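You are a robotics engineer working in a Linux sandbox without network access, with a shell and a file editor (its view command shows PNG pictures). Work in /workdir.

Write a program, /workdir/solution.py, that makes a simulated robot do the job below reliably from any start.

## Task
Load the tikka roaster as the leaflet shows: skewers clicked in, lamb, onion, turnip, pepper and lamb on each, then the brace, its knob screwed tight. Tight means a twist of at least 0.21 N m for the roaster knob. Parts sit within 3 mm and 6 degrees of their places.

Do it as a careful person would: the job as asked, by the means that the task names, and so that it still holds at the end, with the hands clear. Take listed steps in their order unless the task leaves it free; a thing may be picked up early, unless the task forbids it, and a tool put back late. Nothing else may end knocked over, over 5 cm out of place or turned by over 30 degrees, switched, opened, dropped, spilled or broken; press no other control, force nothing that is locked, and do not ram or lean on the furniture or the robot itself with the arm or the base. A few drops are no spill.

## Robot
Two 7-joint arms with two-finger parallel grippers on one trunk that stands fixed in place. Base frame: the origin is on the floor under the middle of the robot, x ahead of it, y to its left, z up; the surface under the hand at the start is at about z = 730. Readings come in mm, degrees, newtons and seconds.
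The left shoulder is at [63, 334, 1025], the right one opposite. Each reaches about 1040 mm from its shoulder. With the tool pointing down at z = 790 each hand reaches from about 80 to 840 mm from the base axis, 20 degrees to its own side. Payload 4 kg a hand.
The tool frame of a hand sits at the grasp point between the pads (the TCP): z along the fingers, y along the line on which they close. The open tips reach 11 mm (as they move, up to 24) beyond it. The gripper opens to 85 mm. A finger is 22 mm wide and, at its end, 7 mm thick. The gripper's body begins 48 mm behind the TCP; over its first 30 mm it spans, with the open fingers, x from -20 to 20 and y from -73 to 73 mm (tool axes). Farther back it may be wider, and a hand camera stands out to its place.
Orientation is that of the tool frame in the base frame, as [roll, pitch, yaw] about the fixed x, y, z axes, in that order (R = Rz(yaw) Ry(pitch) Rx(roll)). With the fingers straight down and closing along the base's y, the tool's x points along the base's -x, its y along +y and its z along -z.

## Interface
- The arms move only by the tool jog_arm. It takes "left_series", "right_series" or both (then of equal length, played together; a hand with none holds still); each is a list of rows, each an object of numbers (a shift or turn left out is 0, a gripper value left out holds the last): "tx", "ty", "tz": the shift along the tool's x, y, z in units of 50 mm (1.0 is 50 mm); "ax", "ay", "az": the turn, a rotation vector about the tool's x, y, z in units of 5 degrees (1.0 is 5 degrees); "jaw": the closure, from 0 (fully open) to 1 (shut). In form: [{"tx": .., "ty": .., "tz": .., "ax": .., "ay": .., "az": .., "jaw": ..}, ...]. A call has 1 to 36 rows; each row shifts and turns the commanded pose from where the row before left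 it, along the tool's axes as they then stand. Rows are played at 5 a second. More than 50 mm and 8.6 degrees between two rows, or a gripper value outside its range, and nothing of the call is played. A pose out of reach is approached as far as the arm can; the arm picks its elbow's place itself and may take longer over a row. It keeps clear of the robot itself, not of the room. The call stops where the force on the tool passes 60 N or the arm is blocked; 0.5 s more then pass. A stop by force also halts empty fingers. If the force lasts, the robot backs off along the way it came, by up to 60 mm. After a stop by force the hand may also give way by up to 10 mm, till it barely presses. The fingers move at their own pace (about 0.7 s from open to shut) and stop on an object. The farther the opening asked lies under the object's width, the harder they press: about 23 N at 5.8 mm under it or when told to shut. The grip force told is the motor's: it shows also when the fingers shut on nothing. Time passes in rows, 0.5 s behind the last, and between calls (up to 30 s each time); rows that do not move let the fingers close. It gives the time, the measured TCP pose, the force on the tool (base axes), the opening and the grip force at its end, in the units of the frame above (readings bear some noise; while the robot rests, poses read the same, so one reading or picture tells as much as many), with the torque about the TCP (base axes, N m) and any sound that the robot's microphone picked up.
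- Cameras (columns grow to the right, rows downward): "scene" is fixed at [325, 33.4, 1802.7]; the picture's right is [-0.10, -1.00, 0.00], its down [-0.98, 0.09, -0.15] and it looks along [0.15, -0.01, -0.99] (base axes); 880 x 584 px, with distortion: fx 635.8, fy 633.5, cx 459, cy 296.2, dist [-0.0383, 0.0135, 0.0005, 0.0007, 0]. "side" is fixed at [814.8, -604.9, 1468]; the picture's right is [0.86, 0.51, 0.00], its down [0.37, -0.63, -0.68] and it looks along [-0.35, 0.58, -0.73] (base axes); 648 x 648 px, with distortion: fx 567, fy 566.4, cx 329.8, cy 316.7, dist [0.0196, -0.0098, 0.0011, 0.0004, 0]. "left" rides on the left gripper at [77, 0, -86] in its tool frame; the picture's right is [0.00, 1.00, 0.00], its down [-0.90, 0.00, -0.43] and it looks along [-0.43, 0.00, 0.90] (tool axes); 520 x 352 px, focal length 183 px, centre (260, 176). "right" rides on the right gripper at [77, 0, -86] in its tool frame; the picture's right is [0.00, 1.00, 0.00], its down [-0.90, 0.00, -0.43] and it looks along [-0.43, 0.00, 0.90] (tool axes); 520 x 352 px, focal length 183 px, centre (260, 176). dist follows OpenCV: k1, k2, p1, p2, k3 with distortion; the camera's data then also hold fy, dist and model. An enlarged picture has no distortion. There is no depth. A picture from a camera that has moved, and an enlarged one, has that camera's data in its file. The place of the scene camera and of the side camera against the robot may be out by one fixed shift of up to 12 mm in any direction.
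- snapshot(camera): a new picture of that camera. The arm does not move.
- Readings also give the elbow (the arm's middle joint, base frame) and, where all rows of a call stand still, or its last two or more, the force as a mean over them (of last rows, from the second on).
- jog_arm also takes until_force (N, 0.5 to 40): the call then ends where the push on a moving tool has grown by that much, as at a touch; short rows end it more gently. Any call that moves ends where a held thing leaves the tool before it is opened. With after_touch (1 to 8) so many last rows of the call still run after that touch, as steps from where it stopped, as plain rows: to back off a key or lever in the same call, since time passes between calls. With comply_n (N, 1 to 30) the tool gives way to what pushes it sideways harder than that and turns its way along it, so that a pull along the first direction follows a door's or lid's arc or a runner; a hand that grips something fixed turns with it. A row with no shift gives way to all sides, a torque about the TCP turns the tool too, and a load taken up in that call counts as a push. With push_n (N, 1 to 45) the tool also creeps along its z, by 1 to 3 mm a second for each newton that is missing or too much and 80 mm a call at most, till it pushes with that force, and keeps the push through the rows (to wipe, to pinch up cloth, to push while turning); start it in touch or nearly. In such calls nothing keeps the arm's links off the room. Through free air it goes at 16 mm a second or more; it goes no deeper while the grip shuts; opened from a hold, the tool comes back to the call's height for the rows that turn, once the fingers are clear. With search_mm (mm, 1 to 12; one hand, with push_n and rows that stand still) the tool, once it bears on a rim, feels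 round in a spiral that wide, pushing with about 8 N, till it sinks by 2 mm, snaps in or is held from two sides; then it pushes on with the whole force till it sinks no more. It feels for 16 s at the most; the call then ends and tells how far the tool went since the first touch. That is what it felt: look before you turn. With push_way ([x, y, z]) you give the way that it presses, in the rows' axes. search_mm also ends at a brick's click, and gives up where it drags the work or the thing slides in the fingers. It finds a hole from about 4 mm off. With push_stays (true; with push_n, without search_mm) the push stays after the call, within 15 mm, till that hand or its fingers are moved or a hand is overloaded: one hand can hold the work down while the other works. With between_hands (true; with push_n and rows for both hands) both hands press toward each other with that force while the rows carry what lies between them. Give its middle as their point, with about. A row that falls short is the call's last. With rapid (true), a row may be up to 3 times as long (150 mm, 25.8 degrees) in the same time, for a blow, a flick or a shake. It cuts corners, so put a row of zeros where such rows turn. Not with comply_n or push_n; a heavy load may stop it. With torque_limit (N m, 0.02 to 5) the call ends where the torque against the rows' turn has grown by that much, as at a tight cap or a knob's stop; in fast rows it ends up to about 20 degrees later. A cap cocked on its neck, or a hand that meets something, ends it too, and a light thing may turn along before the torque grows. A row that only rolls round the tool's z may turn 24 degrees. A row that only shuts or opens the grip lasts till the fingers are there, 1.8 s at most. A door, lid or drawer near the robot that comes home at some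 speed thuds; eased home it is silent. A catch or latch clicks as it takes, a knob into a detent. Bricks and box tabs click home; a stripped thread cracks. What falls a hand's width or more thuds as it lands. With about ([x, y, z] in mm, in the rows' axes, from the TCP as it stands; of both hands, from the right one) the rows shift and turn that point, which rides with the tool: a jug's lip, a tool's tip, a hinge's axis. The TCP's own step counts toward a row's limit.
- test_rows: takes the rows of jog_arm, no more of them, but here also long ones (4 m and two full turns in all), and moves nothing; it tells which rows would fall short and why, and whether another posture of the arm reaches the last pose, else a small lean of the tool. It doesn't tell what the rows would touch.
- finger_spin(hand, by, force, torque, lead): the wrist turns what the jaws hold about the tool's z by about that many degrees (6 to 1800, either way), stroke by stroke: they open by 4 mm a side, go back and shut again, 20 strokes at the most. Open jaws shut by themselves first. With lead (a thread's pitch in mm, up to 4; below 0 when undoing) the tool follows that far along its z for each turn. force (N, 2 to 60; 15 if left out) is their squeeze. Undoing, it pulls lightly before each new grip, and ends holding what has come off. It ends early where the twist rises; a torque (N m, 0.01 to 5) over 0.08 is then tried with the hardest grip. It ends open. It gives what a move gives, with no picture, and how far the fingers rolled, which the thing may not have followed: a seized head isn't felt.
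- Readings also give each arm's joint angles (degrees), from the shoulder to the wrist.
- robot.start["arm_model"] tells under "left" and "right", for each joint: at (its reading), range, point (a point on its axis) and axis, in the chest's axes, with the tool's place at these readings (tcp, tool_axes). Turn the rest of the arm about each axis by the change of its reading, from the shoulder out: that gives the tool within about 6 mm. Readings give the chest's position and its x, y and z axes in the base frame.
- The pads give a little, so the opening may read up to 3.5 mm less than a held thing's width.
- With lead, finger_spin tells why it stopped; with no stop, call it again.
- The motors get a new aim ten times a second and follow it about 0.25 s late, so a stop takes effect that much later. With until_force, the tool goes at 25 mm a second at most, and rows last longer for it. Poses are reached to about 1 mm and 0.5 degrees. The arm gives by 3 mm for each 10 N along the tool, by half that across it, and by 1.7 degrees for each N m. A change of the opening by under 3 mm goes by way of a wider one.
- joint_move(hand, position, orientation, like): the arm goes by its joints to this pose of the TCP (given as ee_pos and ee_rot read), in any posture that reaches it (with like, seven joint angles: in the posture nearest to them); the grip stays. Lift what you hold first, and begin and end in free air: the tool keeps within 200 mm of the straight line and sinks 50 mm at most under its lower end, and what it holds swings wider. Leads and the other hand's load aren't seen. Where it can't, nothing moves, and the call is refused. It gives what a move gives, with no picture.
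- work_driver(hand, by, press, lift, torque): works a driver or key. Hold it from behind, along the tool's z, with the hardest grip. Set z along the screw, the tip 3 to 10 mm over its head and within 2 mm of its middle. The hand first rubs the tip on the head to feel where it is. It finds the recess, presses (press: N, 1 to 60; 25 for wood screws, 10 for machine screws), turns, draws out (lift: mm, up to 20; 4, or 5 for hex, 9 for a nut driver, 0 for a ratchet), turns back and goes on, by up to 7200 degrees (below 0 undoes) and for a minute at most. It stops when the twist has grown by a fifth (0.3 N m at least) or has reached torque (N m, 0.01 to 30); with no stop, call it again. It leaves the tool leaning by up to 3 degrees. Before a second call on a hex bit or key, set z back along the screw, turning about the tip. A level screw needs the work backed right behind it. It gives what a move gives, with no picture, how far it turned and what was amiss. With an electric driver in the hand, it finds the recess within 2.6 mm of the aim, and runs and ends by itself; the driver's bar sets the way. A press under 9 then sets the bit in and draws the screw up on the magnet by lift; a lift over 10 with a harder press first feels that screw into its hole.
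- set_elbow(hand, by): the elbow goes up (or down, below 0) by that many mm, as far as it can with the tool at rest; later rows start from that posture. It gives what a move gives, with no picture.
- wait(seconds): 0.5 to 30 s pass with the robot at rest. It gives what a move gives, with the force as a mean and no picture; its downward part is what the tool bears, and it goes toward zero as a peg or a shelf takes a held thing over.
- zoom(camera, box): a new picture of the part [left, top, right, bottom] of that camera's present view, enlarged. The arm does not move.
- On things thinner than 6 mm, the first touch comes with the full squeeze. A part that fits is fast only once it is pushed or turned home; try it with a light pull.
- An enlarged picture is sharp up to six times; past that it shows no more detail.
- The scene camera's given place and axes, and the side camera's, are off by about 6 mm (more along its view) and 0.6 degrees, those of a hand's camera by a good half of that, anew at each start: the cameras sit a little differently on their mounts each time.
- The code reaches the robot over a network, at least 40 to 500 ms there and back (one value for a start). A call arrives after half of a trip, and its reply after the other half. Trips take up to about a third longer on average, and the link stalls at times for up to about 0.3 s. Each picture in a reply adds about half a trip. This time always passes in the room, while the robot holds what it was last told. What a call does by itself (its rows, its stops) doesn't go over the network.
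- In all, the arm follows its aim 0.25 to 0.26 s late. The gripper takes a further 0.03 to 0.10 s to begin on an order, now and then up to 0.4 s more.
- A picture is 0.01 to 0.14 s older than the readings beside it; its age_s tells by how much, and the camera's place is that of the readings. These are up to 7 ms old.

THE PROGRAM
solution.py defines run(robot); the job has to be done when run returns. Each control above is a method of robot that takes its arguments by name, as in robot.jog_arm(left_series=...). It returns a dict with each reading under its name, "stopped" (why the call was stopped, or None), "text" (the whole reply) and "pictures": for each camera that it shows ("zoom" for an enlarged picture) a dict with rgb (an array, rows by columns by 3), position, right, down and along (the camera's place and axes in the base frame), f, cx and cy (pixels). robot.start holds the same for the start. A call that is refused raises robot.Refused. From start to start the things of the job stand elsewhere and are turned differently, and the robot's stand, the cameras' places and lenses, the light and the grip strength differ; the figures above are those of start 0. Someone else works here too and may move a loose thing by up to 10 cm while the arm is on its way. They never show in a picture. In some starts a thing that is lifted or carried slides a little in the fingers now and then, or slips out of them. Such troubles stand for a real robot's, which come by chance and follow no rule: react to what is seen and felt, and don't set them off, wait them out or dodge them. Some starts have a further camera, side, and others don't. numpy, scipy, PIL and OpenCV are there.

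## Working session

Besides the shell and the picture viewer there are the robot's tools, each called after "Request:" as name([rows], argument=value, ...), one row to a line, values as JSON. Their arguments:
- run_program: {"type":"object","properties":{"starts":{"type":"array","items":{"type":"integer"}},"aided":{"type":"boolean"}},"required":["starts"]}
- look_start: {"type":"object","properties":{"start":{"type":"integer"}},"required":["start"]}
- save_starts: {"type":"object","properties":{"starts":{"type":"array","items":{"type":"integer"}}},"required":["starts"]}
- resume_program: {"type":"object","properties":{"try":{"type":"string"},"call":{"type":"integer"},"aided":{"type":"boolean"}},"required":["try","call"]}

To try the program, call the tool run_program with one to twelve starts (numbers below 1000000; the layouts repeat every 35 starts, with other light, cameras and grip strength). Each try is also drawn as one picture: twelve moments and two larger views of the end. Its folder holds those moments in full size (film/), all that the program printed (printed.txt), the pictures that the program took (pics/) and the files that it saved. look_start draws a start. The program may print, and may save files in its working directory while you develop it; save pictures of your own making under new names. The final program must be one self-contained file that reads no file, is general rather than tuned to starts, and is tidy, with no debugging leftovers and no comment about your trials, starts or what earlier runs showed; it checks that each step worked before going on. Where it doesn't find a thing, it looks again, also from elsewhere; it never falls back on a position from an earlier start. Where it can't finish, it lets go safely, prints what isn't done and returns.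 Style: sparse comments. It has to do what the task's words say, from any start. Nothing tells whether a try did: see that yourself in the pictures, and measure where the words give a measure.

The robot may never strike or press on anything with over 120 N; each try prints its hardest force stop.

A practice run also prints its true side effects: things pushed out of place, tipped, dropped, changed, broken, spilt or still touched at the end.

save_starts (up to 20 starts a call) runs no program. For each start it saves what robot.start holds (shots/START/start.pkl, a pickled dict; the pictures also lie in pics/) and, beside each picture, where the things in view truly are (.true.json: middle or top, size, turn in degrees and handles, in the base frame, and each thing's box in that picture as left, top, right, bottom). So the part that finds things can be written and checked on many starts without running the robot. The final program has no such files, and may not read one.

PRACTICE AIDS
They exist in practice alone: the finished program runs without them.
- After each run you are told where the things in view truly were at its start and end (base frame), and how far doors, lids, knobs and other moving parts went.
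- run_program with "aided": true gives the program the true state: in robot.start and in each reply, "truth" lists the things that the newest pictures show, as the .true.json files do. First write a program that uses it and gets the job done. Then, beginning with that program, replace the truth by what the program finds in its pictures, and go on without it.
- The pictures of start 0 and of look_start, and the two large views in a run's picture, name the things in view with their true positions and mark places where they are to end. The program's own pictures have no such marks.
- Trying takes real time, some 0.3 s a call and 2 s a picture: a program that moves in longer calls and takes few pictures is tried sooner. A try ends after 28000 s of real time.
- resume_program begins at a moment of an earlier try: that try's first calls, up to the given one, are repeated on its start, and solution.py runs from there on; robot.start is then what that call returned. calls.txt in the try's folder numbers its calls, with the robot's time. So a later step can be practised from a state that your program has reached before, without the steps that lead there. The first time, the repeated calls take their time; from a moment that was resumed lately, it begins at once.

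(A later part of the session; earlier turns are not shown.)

Request:
run_program(starts=[36,72,109,76,82,49,85,125,66,67,46,69], aided=true)

```text
start 36: the program ran to its end; ended at 266 s after 148 calls; force stops 0; side effects: none; picture: runs/014_start36/film.png
truly, at the start (base frame, mm): roaster base middle [561.0, 71.0, 815.0], turned -93.0 degrees; pierced lamb piece middle [400.0, 283.0, 743.0], turned 8.0 degrees; pierced lamb piece middle [408.0, 375.0, 743.0], turned -141.0 degrees; pierced lamb piece middle [658.0, 429.0, 747.0], turned 108.0 degrees; pierced onion piece middle [523.0, -250.0, 747.0], turned -101.0 degrees; pierced onion piece middle [852.0, -257.0, 738.0], turned 148.0 degrees; pierced onion piece middle [500.0, -151.0, 747.0], turned 150.0 degrees; pierced turnip piece middle [619.0, -292.0, 740.0], turned 93.0 degrees; pierced turnip piece middle [707.0, 188.0, 740.0], turned -72.0 degrees; pierced turnip piece middle [365.0, 89.0, 740.0], turned -115.0 degrees; pierced pepper piece middle [412.0, -27.0, 737.0], turned 35.0 degrees; pierced pepper piece middle [412.0, -220.0, 737.0], turned -104.0 degrees; pierced pepper piece middle [497.0, -87.0, 746.0], turned -11.0 degrees; pierced lamb piece middle [375.0, 155.0, 743.0], turned -143.0 degrees; pierced lamb piece middle [602.0, 276.0, 752.0], turned -122.0 degrees; pierced lamb piece middle [541.0, 316.0, 752.0], turned 27.0 degrees
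truly, at the end (base frame, mm): roaster base middle [561.0, 71.0, 815.0], turned -93.0 degrees; pierced lamb piece middle [400.0, 283.0, 743.0], turned 8.0 degrees; pierced lamb piece middle [408.0, 375.0, 743.0], turned -141.0 degrees; pierced lamb piece middle [658.0, 429.0, 747.0], turned 108.0 degrees; pierced onion piece middle [523.0, -250.0, 747.0], turned -101.0 degrees; pierced onion piece middle [852.0, -257.0, 738.0], turned 148.0 degrees; pierced onion piece middle [500.0, -151.0, 747.0], turned 150.0 degrees; pierced turnip piece middle [619.0, -292.0, 740.0], turned 93.0 degrees; pierced turnip piece middle [707.0, 188.0, 740.0], turned -72.0 degrees; pierced turnip piece middle [365.0, 89.0, 740.0], turned -115.0 degrees; pierced pepper piece middle [412.0, -27.0, 737.0], turned 35.0 degrees; pierced pepper piece middle [412.0, -220.0, 737.0], turned -104.0 degrees; pierced pepper piece middle [497.0, -87.0, 746.0], turned -11.0 degrees; pierced lamb piece middle [375.0, 155.0, 743.0], turned -143.0 degrees; pierced lamb piece middle [602.0, 276.0, 752.0], turned -122.0 degrees; pierced lamb piece middle [541.0, 316.0, 752.0], turned 27.0 degrees

start 72: the program ran to its end; ended at 219 s after 148 calls; force stops 0; side effects: none; picture: runs/014_start72/film.png
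truly, at the start (base frame, mm): roaster base middle [570.0, 130.0, 815.0], turned -90.0 degrees; pierced lamb piece middle [508.0, 361.0, 752.0], turned 12.0 degrees; pierced lamb piece middle [341.0, 316.0, 743.0], turned -135.0 degrees; pierced lamb piece middle [709.0, 482.0, 743.0], turned 148.0 degrees; pierced onion piece middle [716.0, 99.0, 738.0], turned 45.0 degrees; pierced onion piece middle [620.0, -244.0, 738.0], turned 40.0 degrees; pierced onion piece middle [515.0, -76.0, 747.0], turned 74.0 degrees; pierced turnip piece middle [675.0, -116.0, 747.0], turned 49.0 degrees; pierced turnip piece middle [721.0, 8.0, 740.0], turned -154.0 degrees; pierced turnip piece middle [538.0, -246.0, 740.0], turned 85.0 degrees; pierced pepper piece middle [351.0, 19.0, 737.0], turned 174.0 degrees; pierced pepper piece middle [404.0, 148.0, 737.0], turned -159.0 degrees; pierced pepper piece middle [386.0, -245.0, 737.0], turned 52.0 degrees; pierced lamb piece middle [529.0, 279.0, 752.0], turned 72.0 degrees; pierced lamb piece middle [423.0, 388.0, 743.0], turned 66.0 degrees; pierced lamb piece middle [602.0, 340.0, 752.0], turned -115.0 degrees
truly, at the end (base frame, mm): roaster base middle [570.0, 130.0, 815.0], turned -90.0 degrees; pierced lamb piece middle [508.0, 361.0, 752.0], turned 12.0 degrees; pierced lamb piece middle [341.0, 316.0, 743.0], turned -135.0 degrees; pierced lamb piece middle [709.0, 482.0, 743.0], turned 148.0 degrees; pierced onion piece middle [716.0, 99.0, 738.0], turned 45.0 degrees; pierced onion piece middle [620.0, -244.0, 738.0], turned 40.0 degrees; pierced onion piece middle [515.0, -76.0, 747.0], turned 74.0 degrees; pierced turnip piece middle [675.0, -116.0, 747.0], turned 49.0 degrees; pierced turnip piece middle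 [721.0, 8.0, 740.0], turned -154.0 degrees; pierced turnip piece middle [538.0, -246.0, 740.0], turned 85.0 degrees; pierced pepper piece middle [351.0, 19.0, 737.0], turned 174.0 degrees; pierced pepper piece middle [404.0, 148.0, 737.0], turned -159.0 degrees; pierced pepper piece middle [386.0, -245.0, 737.0], turned 52.0 degrees; pierced lamb piece middle [529.0, 279.0, 752.0], turned 72.0 degrees; pierced lamb piece middle [423.0, 388.0, 743.0], turned 66.0 degrees; pierced lamb piece middle [602.0, 340.0, 752.0], turned -115.0 degrees

start 109: the program ran to its end; ended at 263 s after 148 calls; force stops 0; side effects: none; picture: runs/014_start109/film.png
truly, at the start (base frame, mm): roaster base middle [566.0, 83.0, 815.0], turned -86.0 degrees; pierced lamb piece middle [354.0, 294.0, 743.0], turned -149.0 degrees; pierced lamb piece middle [725.0, 175.0, 743.0], turned 109.0 degrees; pierced lamb piece middle [851.0, 301.0, 743.0], turned -11.0 degrees; pierced onion piece middle [815.0, -291.0, 738.0], turned -68.0 degrees; pierced onion piece middle [710.0, -41.0, 738.0], turned -117.0 degrees; pierced onion piece middle [402.0, -164.0, 738.0], turned -142.0 degrees; pierced turnip piece middle [486.0, -307.0, 745.0], turned 158.0 degrees; pierced turnip piece middle [706.0, 49.0, 740.0], turned 31.0 degrees; pierced turnip piece middle [395.0, 80.0, 740.0], turned 136.0 degrees; pierced pepper piece middle [369.0, -234.0, 737.0], turned 121.0 degrees; pierced pepper piece middle [504.0, -187.0, 746.0], turned -89.0 degrees; pierced pepper piece middle [505.0, -119.0, 746.0], turned -12.0 degrees; pierced lamb piece middle [327.0, 211.0, 743.0], turned 109.0 degrees; pierced lamb piece middle [488.0, 432.0, 743.0], turned 173.0 degrees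; pierced lamb piece middle [728.0, 399.0, 743.0], turned 6.0 degrees
truly, at the end (base frame, mm): roaster base middle [566.0, 83.0, 815.0], turned -86.0 degrees; pierced lamb piece middle [354.0, 294.0, 743.0], turned -149.0 degrees; pierced lamb piece middle [725.0, 175.0, 743.0], turned 109.0 degrees; pierced lamb piece middle [851.0, 301.0, 743.0], turned -11.0 degrees; pierced onion piece middle [815.0, -291.0, 738.0], turned -68.0 degrees; pierced onion piece middle [710.0, -41.0, 738.0], turned -117.0 degrees; pierced onion piece middle [402.0, -164.0, 738.0], turned -142.0 degrees; pierced turnip piece middle [486.0, -307.0, 745.0], turned 158.0 degrees; pierced turnip piece middle [706.0, 49.0, 740.0], turned 31.0 degrees; pierced turnip piece middle [395.0, 80.0, 740.0], turned 136.0 degrees; pierced pepper piece middle [369.0, -234.0, 737.0], turned 121.0 degrees; pierced pepper piece middle [504.0, -187.0, 746.0], turned -89.0 degrees; pierced pepper piece middle [505.0, -119.0, 746.0], turned -12.0 degrees; pierced lamb piece middle [327.0, 211.0, 743.0], turned 109.0 degrees; pierced lamb piece middle [488.0, 432.0, 743.0], turned 173.0 degrees; pierced lamb piece middle [728.0, 399.0, 743.0], turned 6.0 degrees

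start 76: the program ran to its end; ended at 304 s after 148 calls; force stops 0; side effects: none; picture: runs/014_start76/film.png
truly, at the start (base frame, mm): roaster base middle [563.0, 77.0, 815.0], turned -88.0 degrees; pierced lamb piece middle [404.0, 297.0, 743.0], turned -122.0 degrees; pierced lamb piece middle [647.0, 331.0, 743.0], turned 120.0 degrees; pierced lamb piece middle [503.0, 257.0, 752.0], turned -53.0 degrees; pierced onion piece middle [410.0, 5.0, 738.0], turned -14.0 degrees; pierced onion piece middle [334.0, -50.0, 738.0], turned 24.0 degrees; pierced onion piece middle [807.0, -265.0, 738.0], turned 46.0 degrees; pierced turnip piece middle [581.0, -235.0, 749.0], turned -162.0 degrees; pierced turnip piece middle [566.0, -151.0, 749.0], turned 117.0 degrees; pierced turnip piece middle [639.0, 269.0, 745.0], turned -59.0 degrees; pierced pepper piece middle [502.0, -213.0, 746.0], turned 174.0 degrees; pierced pepper piece middle [368.0, -185.0, 737.0], turned -59.0 degrees; pierced pepper piece middle [405.0, 180.0, 737.0], turned 46.0 degrees; pierced lamb piece middle [496.0, 426.0, 752.0], turned -176.0 degrees; pierced lamb piece middle [566.0, 270.0, 752.0], turned -166.0 degrees; pierced lamb piece middle [658.0, 420.0, 743.0], turned -131.0 degrees
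truly, at the end (base frame, mm): roaster base middle [645.0, 123.0, 815.0], turned -89.0 degrees; pierced lamb piece middle [404.0, 297.0, 743.0], turned -122.0 degrees; pierced lamb piece middle [647.0, 331.0, 743.0], turned 120.0 degrees; pierced lamb piece middle [503.0, 257.0, 752.0], turned -53.0 degrees; pierced onion piece middle [410.0, 5.0, 738.0], turned -14.0 degrees; pierced onion piece middle [334.0, -50.0, 738.0], turned 24.0 degrees; pierced onion piece middle [807.0, -265.0, 738.0], turned 46.0 degrees; pierced turnip piece middle [581.0, -235.0, 749.0], turned -162.0 degrees; pierced turnip piece middle [566.0, -151.0, 749.0], turned 117.0 degrees; pierced turnip piece middle [639.0, 269.0, 745.0], turned -59.0 degrees; pierced pepper piece middle [502.0, -213.0, 746.0], turned 174.0 degrees; pierced pepper piece middle [368.0, -185.0, 737.0], turned -59.0 degrees; pierced pepper piece middle [405.0, 180.0, 737.0], turned 46.0 degrees; pierced lamb piece middle [496.0, 426.0, 752.0], turned -176.0 degrees; pierced lamb piece middle [566.0, 270.0, 752.0], turned -166.0 degrees; pierced lamb piece middle [658.0, 420.0, 743.0], turned -131.0 degrees

start 82: the program ran to its end; ended at 235 s after 148 calls; force stops 0; side effects: none; picture: runs/014_start82/film.png
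truly, at the start (base frame, mm): roaster base middle [585.0, 92.0, 815.0], turned -94.0 degrees; pierced lamb piece middle [438.0, 250.0, 747.0], turned -108.0 degrees; pierced lamb piece middle [541.0, 432.0, 743.0], turned -42.0 degrees; pierced lamb piece middle [698.0, 452.0, 743.0], turned 118.0 degrees; pierced onion piece middle [536.0, -305.0, 738.0], turned 179.0 degrees; pierced onion piece middle [782.0, -257.0, 738.0], turned -148.0 degrees; pierced onion piece middle [727.0, 65.0, 738.0], turned 138.0 degrees; pierced turnip piece middle [552.0, -120.0, 749.0], turned -16.0 degrees; pierced turnip piece middle [403.0, -288.0, 740.0], turned -122.0 degrees; pierced turnip piece middle [492.0, -236.0, 749.0], turned 104.0 degrees; pierced pepper piece middle [387.0, -195.0, 737.0], turned -169.0 degrees; pierced pepper piece middle [362.0, 41.0, 737.0], turned -2.0 degrees; pierced pepper piece middle [442.0, 28.0, 737.0], turned -135.0 degrees; pierced lamb piece middle [411.0, 144.0, 743.0], turned -21.0 degrees; pierced lamb piece middle [348.0, 355.0, 743.0], turned 114.0 degrees; pierced lamb piece middle [649.0, 393.0, 743.0], turned -89.0 degrees
truly, at the end (base frame, mm): roaster base middle [585.0, 92.0, 815.0], turned -94.0 degrees; pierced lamb piece middle [438.0, 250.0, 747.0], turned -108.0 degrees; pierced lamb piece middle [541.0, 432.0, 743.0], turned -42.0 degrees; pierced lamb piece middle [698.0, 452.0, 743.0], turned 118.0 degrees; pierced onion piece middle [536.0, -305.0, 738.0], turned 179.0 degrees; pierced onion piece middle [782.0, -257.0, 738.0], turned -148.0 degrees; pierced onion piece middle [727.0, 65.0, 738.0], turned 138.0 degrees; pierced turnip piece middle [552.0, -120.0, 749.0], turned -16.0 degrees; pierced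 turnip piece middle [403.0, -288.0, 740.0], turned -122.0 degrees; pierced turnip piece middle [492.0, -236.0, 749.0], turned 104.0 degrees; pierced pepper piece middle [387.0, -195.0, 737.0], turned -169.0 degrees; pierced pepper piece middle [362.0, 41.0, 737.0], turned -2.0 degrees; pierced pepper piece middle [442.0, 28.0, 737.0], turned -135.0 degrees; pierced lamb piece middle [411.0, 144.0, 743.0], turned -21.0 degrees; pierced lamb piece middle [348.0, 355.0, 743.0], turned 114.0 degrees; pierced lamb piece middle [649.0, 393.0, 743.0], turned -89.0 degrees

start 49: the program ran to its end; ended at 257 s after 148 calls; force stops 0; side effects: none; picture: runs/014_start49/film.png
truly, at the start (base frame, mm): roaster base middle [587.0, 87.0, 815.0], turned -90.0 degrees; pierced lamb piece middle [363.0, 104.0, 743.0], turned 151.0 degrees; pierced lamb piece middle [494.0, 270.0, 752.0], turned 11.0 degrees; pierced lamb piece middle [608.0, 425.0, 747.0], turned 114.0 degrees; pierced onion piece middle [368.0, -17.0, 738.0], turned -24.0 degrees; pierced onion piece middle [409.0, -201.0, 738.0], turned 149.0 degrees; pierced onion piece middle [428.0, 59.0, 738.0], turned -155.0 degrees; pierced turnip piece middle [375.0, -115.0, 740.0], turned -18.0 degrees; pierced turnip piece middle [423.0, 126.0, 740.0], turned -41.0 degrees; pierced turnip piece middle [637.0, -271.0, 745.0], turned 11.0 degrees; pierced pepper piece middle [497.0, -223.0, 746.0], turned 176.0 degrees; pierced pepper piece middle [706.0, -50.0, 737.0], turned 21.0 degrees; pierced pepper piece middle [497.0, -87.0, 746.0], turned -11.0 degrees; pierced lamb piece middle [699.0, 216.0, 743.0], turned 94.0 degrees; pierced lamb piece middle [373.0, 288.0, 743.0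], turned -20.0 degrees; pierced lamb piece middle [633.0, 367.0, 743.0], turned 177.0 degrees
truly, at the end (base frame, mm): roaster base middle [587.0, 87.0, 815.0], turned -90.0 degrees; pierced lamb piece middle [363.0, 104.0, 743.0], turned 151.0 degrees; pierced lamb piece middle [494.0, 270.0, 752.0], turned 11.0 degrees; pierced lamb piece middle [608.0, 425.0, 747.0], turned 114.0 degrees; pierced onion piece middle [368.0, -17.0, 738.0], turned -24.0 degrees; pierced onion piece middle [409.0, -201.0, 738.0], turned 149.0 degrees; pierced onion piece middle [428.0, 59.0, 738.0], turned -155.0 degrees; pierced turnip piece middle [375.0, -115.0, 740.0], turned -18.0 degrees; pierced turnip piece middle [423.0, 126.0, 740.0], turned -41.0 degrees; pierced turnip piece middle [637.0, -271.0, 745.0], turned 11.0 degrees; pierced pepper piece middle [497.0, -223.0, 746.0], turned 176.0 degrees; pierced pepper piece middle [706.0, -50.0, 737.0], turned 21.0 degrees; pierced pepper piece middle [497.0, -87.0, 746.0], turned -11.0 degrees; pierced lamb piece middle [699.0, 216.0, 743.0], turned 94.0 degrees; pierced lamb piece middle [373.0, 288.0, 743.0], turned -20.0 degrees; pierced lamb piece middle [633.0, 367.0, 743.0], turned 177.0 degrees

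start 85: the program ran to its end; ended at 266 s after 148 calls; force stops 0; side effects: none; picture: runs/014_start85/film.png
truly, at the start (base frame, mm): roaster base middle [570.0, 80.0, 815.0], turned -90.0 degrees; pierced lamb piece middle [384.0, -16.0, 743.0], turned -130.0 degrees; pierced lamb piece middle [610.0, 351.0, 752.0], turned 101.0 degrees; pierced lamb piece middle [411.0, 177.0, 743.0], turned 1.0 degrees; pierced onion piece middle [711.0, -275.0, 738.0], turned 69.0 degrees; pierced onion piece middle [533.0, -84.0, 747.0], turned -68.0 degrees; pierced onion piece middle [639.0, 216.0, 747.0], turned -144.0 degrees; pierced turnip piece middle [574.0, -252.0, 749.0], turned -119.0 degrees; pierced turnip piece middle [776.0, -266.0, 740.0], turned 0.0 degrees; pierced turnip piece middle [437.0, -79.0, 745.0], turned 98.0 degrees; pierced pepper piece middle [278.0, -31.0, 737.0], turned -33.0 degrees; pierced pepper piece middle [361.0, -287.0, 737.0], turned 114.0 degrees; pierced pepper piece middle [392.0, 65.0, 737.0], turned 108.0 degrees; pierced lamb piece middle [592.0, 450.0, 743.0], turned -142.0 degrees; pierced lamb piece middle [723.0, 13.0, 743.0], turned -78.0 degrees; pierced lamb piece middle [413.0, 380.0, 743.0], turned 31.0 degrees
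truly, at the end (base frame, mm): roaster base middle [570.0, 80.0, 815.0], turned -90.0 degrees; pierced lamb piece middle [384.0, -16.0, 743.0], turned -130.0 degrees; pierced lamb piece middle [610.0, 351.0, 752.0], turned 101.0 degrees; pierced lamb piece middle [411.0, 177.0, 743.0], turned 1.0 degrees; pierced onion piece middle [711.0, -275.0, 738.0], turned 69.0 degrees; pierced onion piece middle [533.0, -84.0, 747.0], turned -68.0 degrees; pierced onion piece middle [639.0, 216.0, 747.0], turned -144.0 degrees; pierced turnip piece middle [574.0, -252.0, 749.0], turned -119.0 degrees; pierced turnip piece middle [776.0, -266.0, 740.0], turned 0.0 degrees; pierced turnip piece middle [437.0, -79.0, 745.0], turned 98.0 degrees; pierced pepper piece middle [278.0, -31.0, 737.0], turned -33.0 degrees; pierced pepper piece middle [361.0, -287.0, 737.0], turned 114.0 degrees; pierced pepper piece middle [392.0, 65.0, 737.0], turned 108.0 degrees; pierced lamb piece middle [592.0, 450.0, 743.0], turned -142.0 degrees; pierced lamb piece middle [723.0, 13.0, 743.0], turned -78.0 degrees; pierced lamb piece middle [413.0, 380.0, 743.0], turned 31.0 degrees

start 125: the program ran to its end; ended at 265 s after 148 calls; force stops 0; side effects: none; picture: runs/014_start125/film.png
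truly, at the start (base frame, mm): roaster base middle [590.0, 83.0, 815.0], turned -91.0 degrees; pierced lamb piece middle [634.0, 354.0, 743.0], turned -161.0 degrees; pierced lamb piece middle [577.0, 455.0, 743.0], turned -177.0 degrees; pierced lamb piece middle [600.0, 254.0, 752.0], turned 142.0 degrees; pierced onion piece middle [830.0, -254.0, 738.0], turned -119.0 degrees; pierced onion piece middle [491.0, -271.0, 747.0], turned -20.0 degrees; pierced onion piece middle [449.0, -123.0, 745.0], turned 85.0 degrees; pierced turnip piece middle [620.0, -280.0, 749.0], turned 163.0 degrees; pierced turnip piece middle [560.0, -202.0, 749.0], turned 160.0 degrees; pierced turnip piece middle [721.0, -267.0, 740.0], turned 8.0 degrees; pierced pepper piece middle [314.0, 48.0, 737.0], turned -138.0 degrees; pierced pepper piece middle [375.0, -121.0, 737.0], turned -151.0 degrees; pierced pepper piece middle [406.0, -3.0, 737.0], turned -103.0 degrees; pierced lamb piece middle [399.0, 67.0, 743.0], turned 42.0 degrees; pierced lamb piece middle [347.0, 207.0, 743.0], turned 144.0 degrees; pierced lamb piece middle [566.0, 360.0, 752.0], turned 64.0 degrees
truly, at the end (base frame, mm): roaster base middle [590.0, 83.0, 815.0], turned -91.0 degrees; pierced lamb piece middle [634.0, 354.0, 743.0], turned -161.0 degrees; pierced lamb piece middle [577.0, 455.0, 743.0], turned -177.0 degrees; pierced lamb piece middle [600.0, 254.0, 752.0], turned 142.0 degrees; pierced onion piece middle [830.0, -254.0, 738.0], turned -119.0 degrees; pierced onion piece middle [491.0, -271.0, 747.0], turned -20.0 degrees; pierced onion piece middle [449.0, -123.0, 745.0], turned 85.0 degrees; pierced turnip piece middle [620.0, -280.0, 749.0], turned 163.0 degrees; pierced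 turnip piece middle [560.0, -202.0, 749.0], turned 160.0 degrees; pierced turnip piece middle [721.0, -267.0, 740.0], turned 8.0 degrees; pierced pepper piece middle [314.0, 48.0, 737.0], turned -138.0 degrees; pierced pepper piece middle [375.0, -121.0, 737.0], turned -151.0 degrees; pierced pepper piece middle [406.0, -3.0, 737.0], turned -103.0 degrees; pierced lamb piece middle [399.0, 67.0, 743.0], turned 42.0 degrees; pierced lamb piece middle [347.0, 207.0, 743.0], turned 144.0 degrees; pierced lamb piece middle [566.0, 360.0, 752.0], turned 64.0 degrees

start 66: the program ran to its end; ended at 270 s after 148 calls; force stops 0; side effects: none; picture: runs/014_start66/film.png
truly, at the start (base frame, mm): roaster base middle [571.0, 198.0, 815.0], turned -90.0 degrees; pierced lamb piece middle [794.0, 400.0, 743.0], turned 176.0 degrees; pierced lamb piece middle [302.0, 345.0, 743.0], turned 172.0 degrees; pierced lamb piece middle [380.0, 266.0, 743.0], turned 103.0 degrees; pierced onion piece middle [373.0, -170.0, 738.0], turned -64.0 degrees; pierced onion piece middle [523.0, 9.0, 747.0], turned 20.0 degrees; pierced onion piece middle [559.0, -199.0, 738.0], turned 99.0 degrees; pierced turnip piece middle [409.0, 131.0, 740.0], turned 133.0 degrees; pierced turnip piece middle [646.0, -77.0, 749.0], turned 139.0 degrees; pierced turnip piece middle [731.0, 145.0, 740.0], turned 95.0 degrees; pierced pepper piece middle [497.0, -123.0, 746.0], turned 176.0 degrees; pierced pepper piece middle [306.0, -37.0, 737.0], turned -166.0 degrees; pierced pepper piece middle [723.0, 72.0, 737.0], turned -35.0 degrees; pierced lamb piece middle [402.0, 328.0, 743.0], turned -110.0 degrees; pierced lamb piece middle [799.0, 482.0, 743.0], turned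 176.0 degrees; pierced lamb piece middle [664.0, 522.0, 743.0], turned -86.0 degrees
truly, at the end (base frame, mm): roaster base middle [571.0, 198.0, 815.0], turned -90.0 degrees; pierced lamb piece middle [794.0, 400.0, 743.0], turned 176.0 degrees; pierced lamb piece middle [302.0, 345.0, 743.0], turned 172.0 degrees; pierced lamb piece middle [380.0, 266.0, 743.0], turned 103.0 degrees; pierced onion piece middle [373.0, -170.0, 738.0], turned -64.0 degrees; pierced onion piece middle [523.0, 9.0, 747.0], turned 20.0 degrees; pierced onion piece middle [559.0, -199.0, 738.0], turned 99.0 degrees; pierced turnip piece middle [409.0, 131.0, 740.0], turned 133.0 degrees; pierced turnip piece middle [646.0, -77.0, 749.0], turned 139.0 degrees; pierced turnip piece middle [731.0, 145.0, 740.0], turned 95.0 degrees; pierced pepper piece middle [497.0, -123.0, 746.0], turned 176.0 degrees; pierced pepper piece middle [306.0, -37.0, 737.0], turned -166.0 degrees; pierced pepper piece middle [723.0, 72.0, 737.0], turned -35.0 degrees; pierced lamb piece middle [402.0, 328.0, 743.0], turned -110.0 degrees; pierced lamb piece middle [799.0, 482.0, 743.0], turned 176.0 degrees; pierced lamb piece middle [664.0, 522.0, 743.0], turned -86.0 degrees

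start 67: the program ran to its end; ended at 252 s after 140 calls; force stops 0; side effects: none; picture: runs/014_start67/film.png
truly, at the start (base frame, mm): roaster base middle [414.0, 81.0, 815.0], turned 175.0 degrees; pierced lamb piece middle [713.0, 417.0, 743.0], turned -93.0 degrees; pierced lamb piece middle [636.0, 134.0, 743.0], turned 142.0 degrees; pierced lamb piece middle [382.0, 336.0, 743.0], turned -174.0 degrees; pierced onion piece middle [488.0, -243.0, 747.0], turned -107.0 degrees; pierced onion piece middle [725.0, 10.0, 738.0], turned -173.0 degrees; pierced onion piece middle [418.0, -64.0, 738.0], turned 163.0 degrees; pierced turnip piece middle [500.0, -304.0, 740.0], turned 55.0 degrees; pierced turnip piece middle [554.0, 97.0, 740.0], turned -157.0 degrees; pierced turnip piece middle [614.0, 68.0, 740.0], turned 129.0 degrees; pierced pepper piece middle [377.0, -147.0, 737.0], turned -117.0 degrees; pierced pepper piece middle [497.0, -155.0, 746.0], turned -88.0 degrees; pierced pepper piece middle [729.0, -66.0, 737.0], turned 3.0 degrees; pierced lamb piece middle [580.0, 248.0, 752.0], turned -100.0 degrees; pierced lamb piece middle [506.0, 287.0, 752.0], turned 79.0 degrees; pierced lamb piece middle [325.0, 387.0, 743.0], turned -82.0 degrees
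truly, at the end (base frame, mm): roaster base middle [414.0, 81.0, 815.0], turned 175.0 degrees; pierced lamb piece middle [713.0, 417.0, 743.0], turned -93.0 degrees; pierced lamb piece middle [636.0, 134.0, 743.0], turned 142.0 degrees; pierced lamb piece middle [382.0, 336.0, 743.0], turned -174.0 degrees; pierced onion piece middle [488.0, -243.0, 747.0], turned -107.0 degrees; pierced onion piece middle [725.0, 10.0, 738.0], turned -173.0 degrees; pierced onion piece middle [418.0, -64.0, 738.0], turned 163.0 degrees; pierced turnip piece middle [500.0, -304.0, 740.0], turned 55.0 degrees; pierced turnip piece middle [554.0, 97.0, 740.0], turned -157.0 degrees; pierced turnip piece middle [614.0, 68.0, 740.0], turned 129.0 degrees; pierced pepper piece middle [377.0, -147.0, 737.0], turned -117.0 degrees; pierced pepper piece middle [497.0, -155.0, 746.0], turned -88.0 degrees; pierced pepper piece middle [729.0, -66.0, 737.0], turned 3.0 degrees; pierced lamb piece middle [580.0, 248.0, 752.0], turned -100.0 degrees; pierced lamb piece middle [506.0, 287.0, 752.0], turned 79.0 degrees; pierced lamb piece middle [325.0, 387.0, 743.0], turned -82.0 degrees

start 46: the program ran to its end; ended at 223 s after 148 calls; force stops 0; side effects: none; picture: runs/014_start46/film.png
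truly, at the start (base frame, mm): roaster base middle [617.0, 89.0, 815.0], turned 177.0 degrees; pierced lamb piece middle [478.0, 456.0, 743.0], turned 87.0 degrees; pierced lamb piece middle [364.0, 331.0, 743.0], turned -35.0 degrees; pierced lamb piece middle [356.0, 202.0, 743.0], turned 156.0 degrees; pierced onion piece middle [566.0, -295.0, 738.0], turned 21.0 degrees; pierced onion piece middle [388.0, 50.0, 738.0], turned -144.0 degrees; pierced onion piece middle [608.0, -187.0, 747.0], turned 95.0 degrees; pierced turnip piece middle [650.0, -252.0, 749.0], turned -155.0 degrees; pierced turnip piece middle [471.0, -296.0, 740.0], turned -81.0 degrees; pierced turnip piece middle [597.0, -108.0, 749.0], turned 179.0 degrees; pierced pepper piece middle [402.0, -161.0, 737.0], turned -70.0 degrees; pierced pepper piece middle [497.0, -155.0, 746.0], turned -88.0 degrees; pierced pepper piece middle [358.0, -39.0, 737.0], turned -5.0 degrees; pierced lamb piece middle [471.0, -51.0, 752.0], turned 101.0 degrees; pierced lamb piece middle [486.0, 370.0, 752.0], turned 75.0 degrees; pierced lamb piece middle [538.0, 362.0, 752.0], turned -174.0 degrees
truly, at the end (base frame, mm): roaster base middle [617.0, 89.0, 815.0], turned 177.0 degrees; pierced lamb piece middle [478.0, 456.0, 743.0], turned 87.0 degrees; pierced lamb piece middle [364.0, 331.0, 743.0], turned -35.0 degrees; pierced lamb piece middle [356.0, 202.0, 743.0], turned 156.0 degrees; pierced onion piece middle [566.0, -295.0, 738.0], turned 21.0 degrees; pierced onion piece middle [388.0, 50.0, 738.0], turned -144.0 degrees; pierced onion piece middle [608.0, -187.0, 747.0], turned 95.0 degrees; pierced turnip piece middle [650.0, -252.0, 749.0], turned -155.0 degrees; pierced turnip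 piece middle [471.0, -296.0, 740.0], turned -81.0 degrees; pierced turnip piece middle [597.0, -108.0, 749.0], turned 179.0 degrees; pierced pepper piece middle [402.0, -161.0, 737.0], turned -70.0 degrees; pierced pepper piece middle [497.0, -155.0, 746.0], turned -88.0 degrees; pierced pepper piece middle [358.0, -39.0, 737.0], turned -5.0 degrees; pierced lamb piece middle [471.0, -51.0, 752.0], turned 101.0 degrees; pierced lamb piece middle [486.0, 370.0, 752.0], turned 75.0 degrees; pierced lamb piece middle [538.0, 362.0, 752.0], turned -174.0 degrees

start 69: the program ran to its end; ended at 254 s after 148 calls; force stops 0; side effects: none; picture: runs/014_start69/film.png
truly, at the start (base frame, mm): roaster base middle [570.0, 130.0, 815.0], turned -90.0 degrees; pierced lamb piece middle [557.0, 501.0, 743.0], turned 55.0 degrees; pierced lamb piece middle [657.0, 258.0, 746.0], turned -118.0 degrees; pierced lamb piece middle [606.0, 366.0, 752.0], turned -24.0 degrees; pierced onion piece middle [552.0, -241.0, 738.0], turned 35.0 degrees; pierced onion piece middle [544.0, -5.0, 747.0], turned 6.0 degrees; pierced onion piece middle [377.0, -136.0, 738.0], turned 154.0 degrees; pierced turnip piece middle [819.0, -220.0, 740.0], turned 151.0 degrees; pierced turnip piece middle [719.0, 166.0, 740.0], turned -167.0 degrees; pierced turnip piece middle [742.0, 72.0, 740.0], turned -177.0 degrees; pierced pepper piece middle [431.0, -251.0, 737.0], turned -155.0 degrees; pierced pepper piece middle [394.0, 40.0, 737.0], turned -118.0 degrees; pierced pepper piece middle [402.0, 164.0, 737.0], turned 51.0 degrees; pierced lamb piece middle [430.0, 285.0, 743.0], turned 160.0 degrees; pierced lamb piece middle [655.0, 505.0, 743.0], turned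 37.0 degrees; pierced lamb piece middle [427.0, 401.0, 743.0], turned 77.0 degrees
truly, at the end (base frame, mm): roaster base middle [570.0, 130.0, 815.0], turned -90.0 degrees; pierced lamb piece middle [557.0, 501.0, 743.0], turned 55.0 degrees; pierced lamb piece middle [657.0, 258.0, 746.0], turned -118.0 degrees; pierced lamb piece middle [606.0, 366.0, 752.0], turned -24.0 degrees; pierced onion piece middle [552.0, -241.0, 738.0], turned 35.0 degrees; pierced onion piece middle [544.0, -5.0, 747.0], turned 6.0 degrees; pierced onion piece middle [377.0, -136.0, 738.0], turned 154.0 degrees; pierced turnip piece middle [819.0, -220.0, 740.0], turned 151.0 degrees; pierced turnip piece middle [719.0, 166.0, 740.0], turned -167.0 degrees; pierced turnip piece middle [742.0, 72.0, 740.0], turned -177.0 degrees; pierced pepper piece middle [431.0, -251.0, 737.0], turned -155.0 degrees; pierced pepper piece middle [394.0, 40.0, 737.0], turned -118.0 degrees; pierced pepper piece middle [402.0, 164.0, 737.0], turned 51.0 degrees; pierced lamb piece middle [430.0, 285.0, 743.0], turned 160.0 degrees; pierced lamb piece middle [655.0, 505.0, 743.0], turned 37.0 degrees; pierced lamb piece middle [427.0, 401.0, 743.0], turned 77.0 degrees
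```

```bash
cd /workdir; grep -h -v "^JM" runs/014*/printed.txt | grep . | cut -c1-250
```

```text
real 197.89948773384094 sim 262.6 calls 148 1797876097.5489876
real 197.66362977027893 sim 264.8 calls 148 1797876086.328123
real 192.4768102169037 sim 265.7 calls 148 1797876129.4738903
real 174.948077917099 sim 222.9 calls 148 1797876126.0726485
real 191.76396703720093 sim 256.9 calls 148 1797876098.3276541
real 207.51411056518555 sim 269.6 calls 148 1797876043.0308986
skip left 0
skip right 0
real 196.53133463859558 sim 251.9 calls 140 1797876052.0912445
real 188.77688646316528 sim 254.1 calls 148 1797876128.1054316
real 181.0339391231537 sim 218.5 calls 148 1797876097.6744366
real 226.67804050445557 sim 303.7 calls 148 1797876049.8636968
real 180.0106225013733 sim 235.2 calls 148 1797876120.6232424
real 209.98640131950378 sim 265.8 calls 148 1797876055.8559198
```

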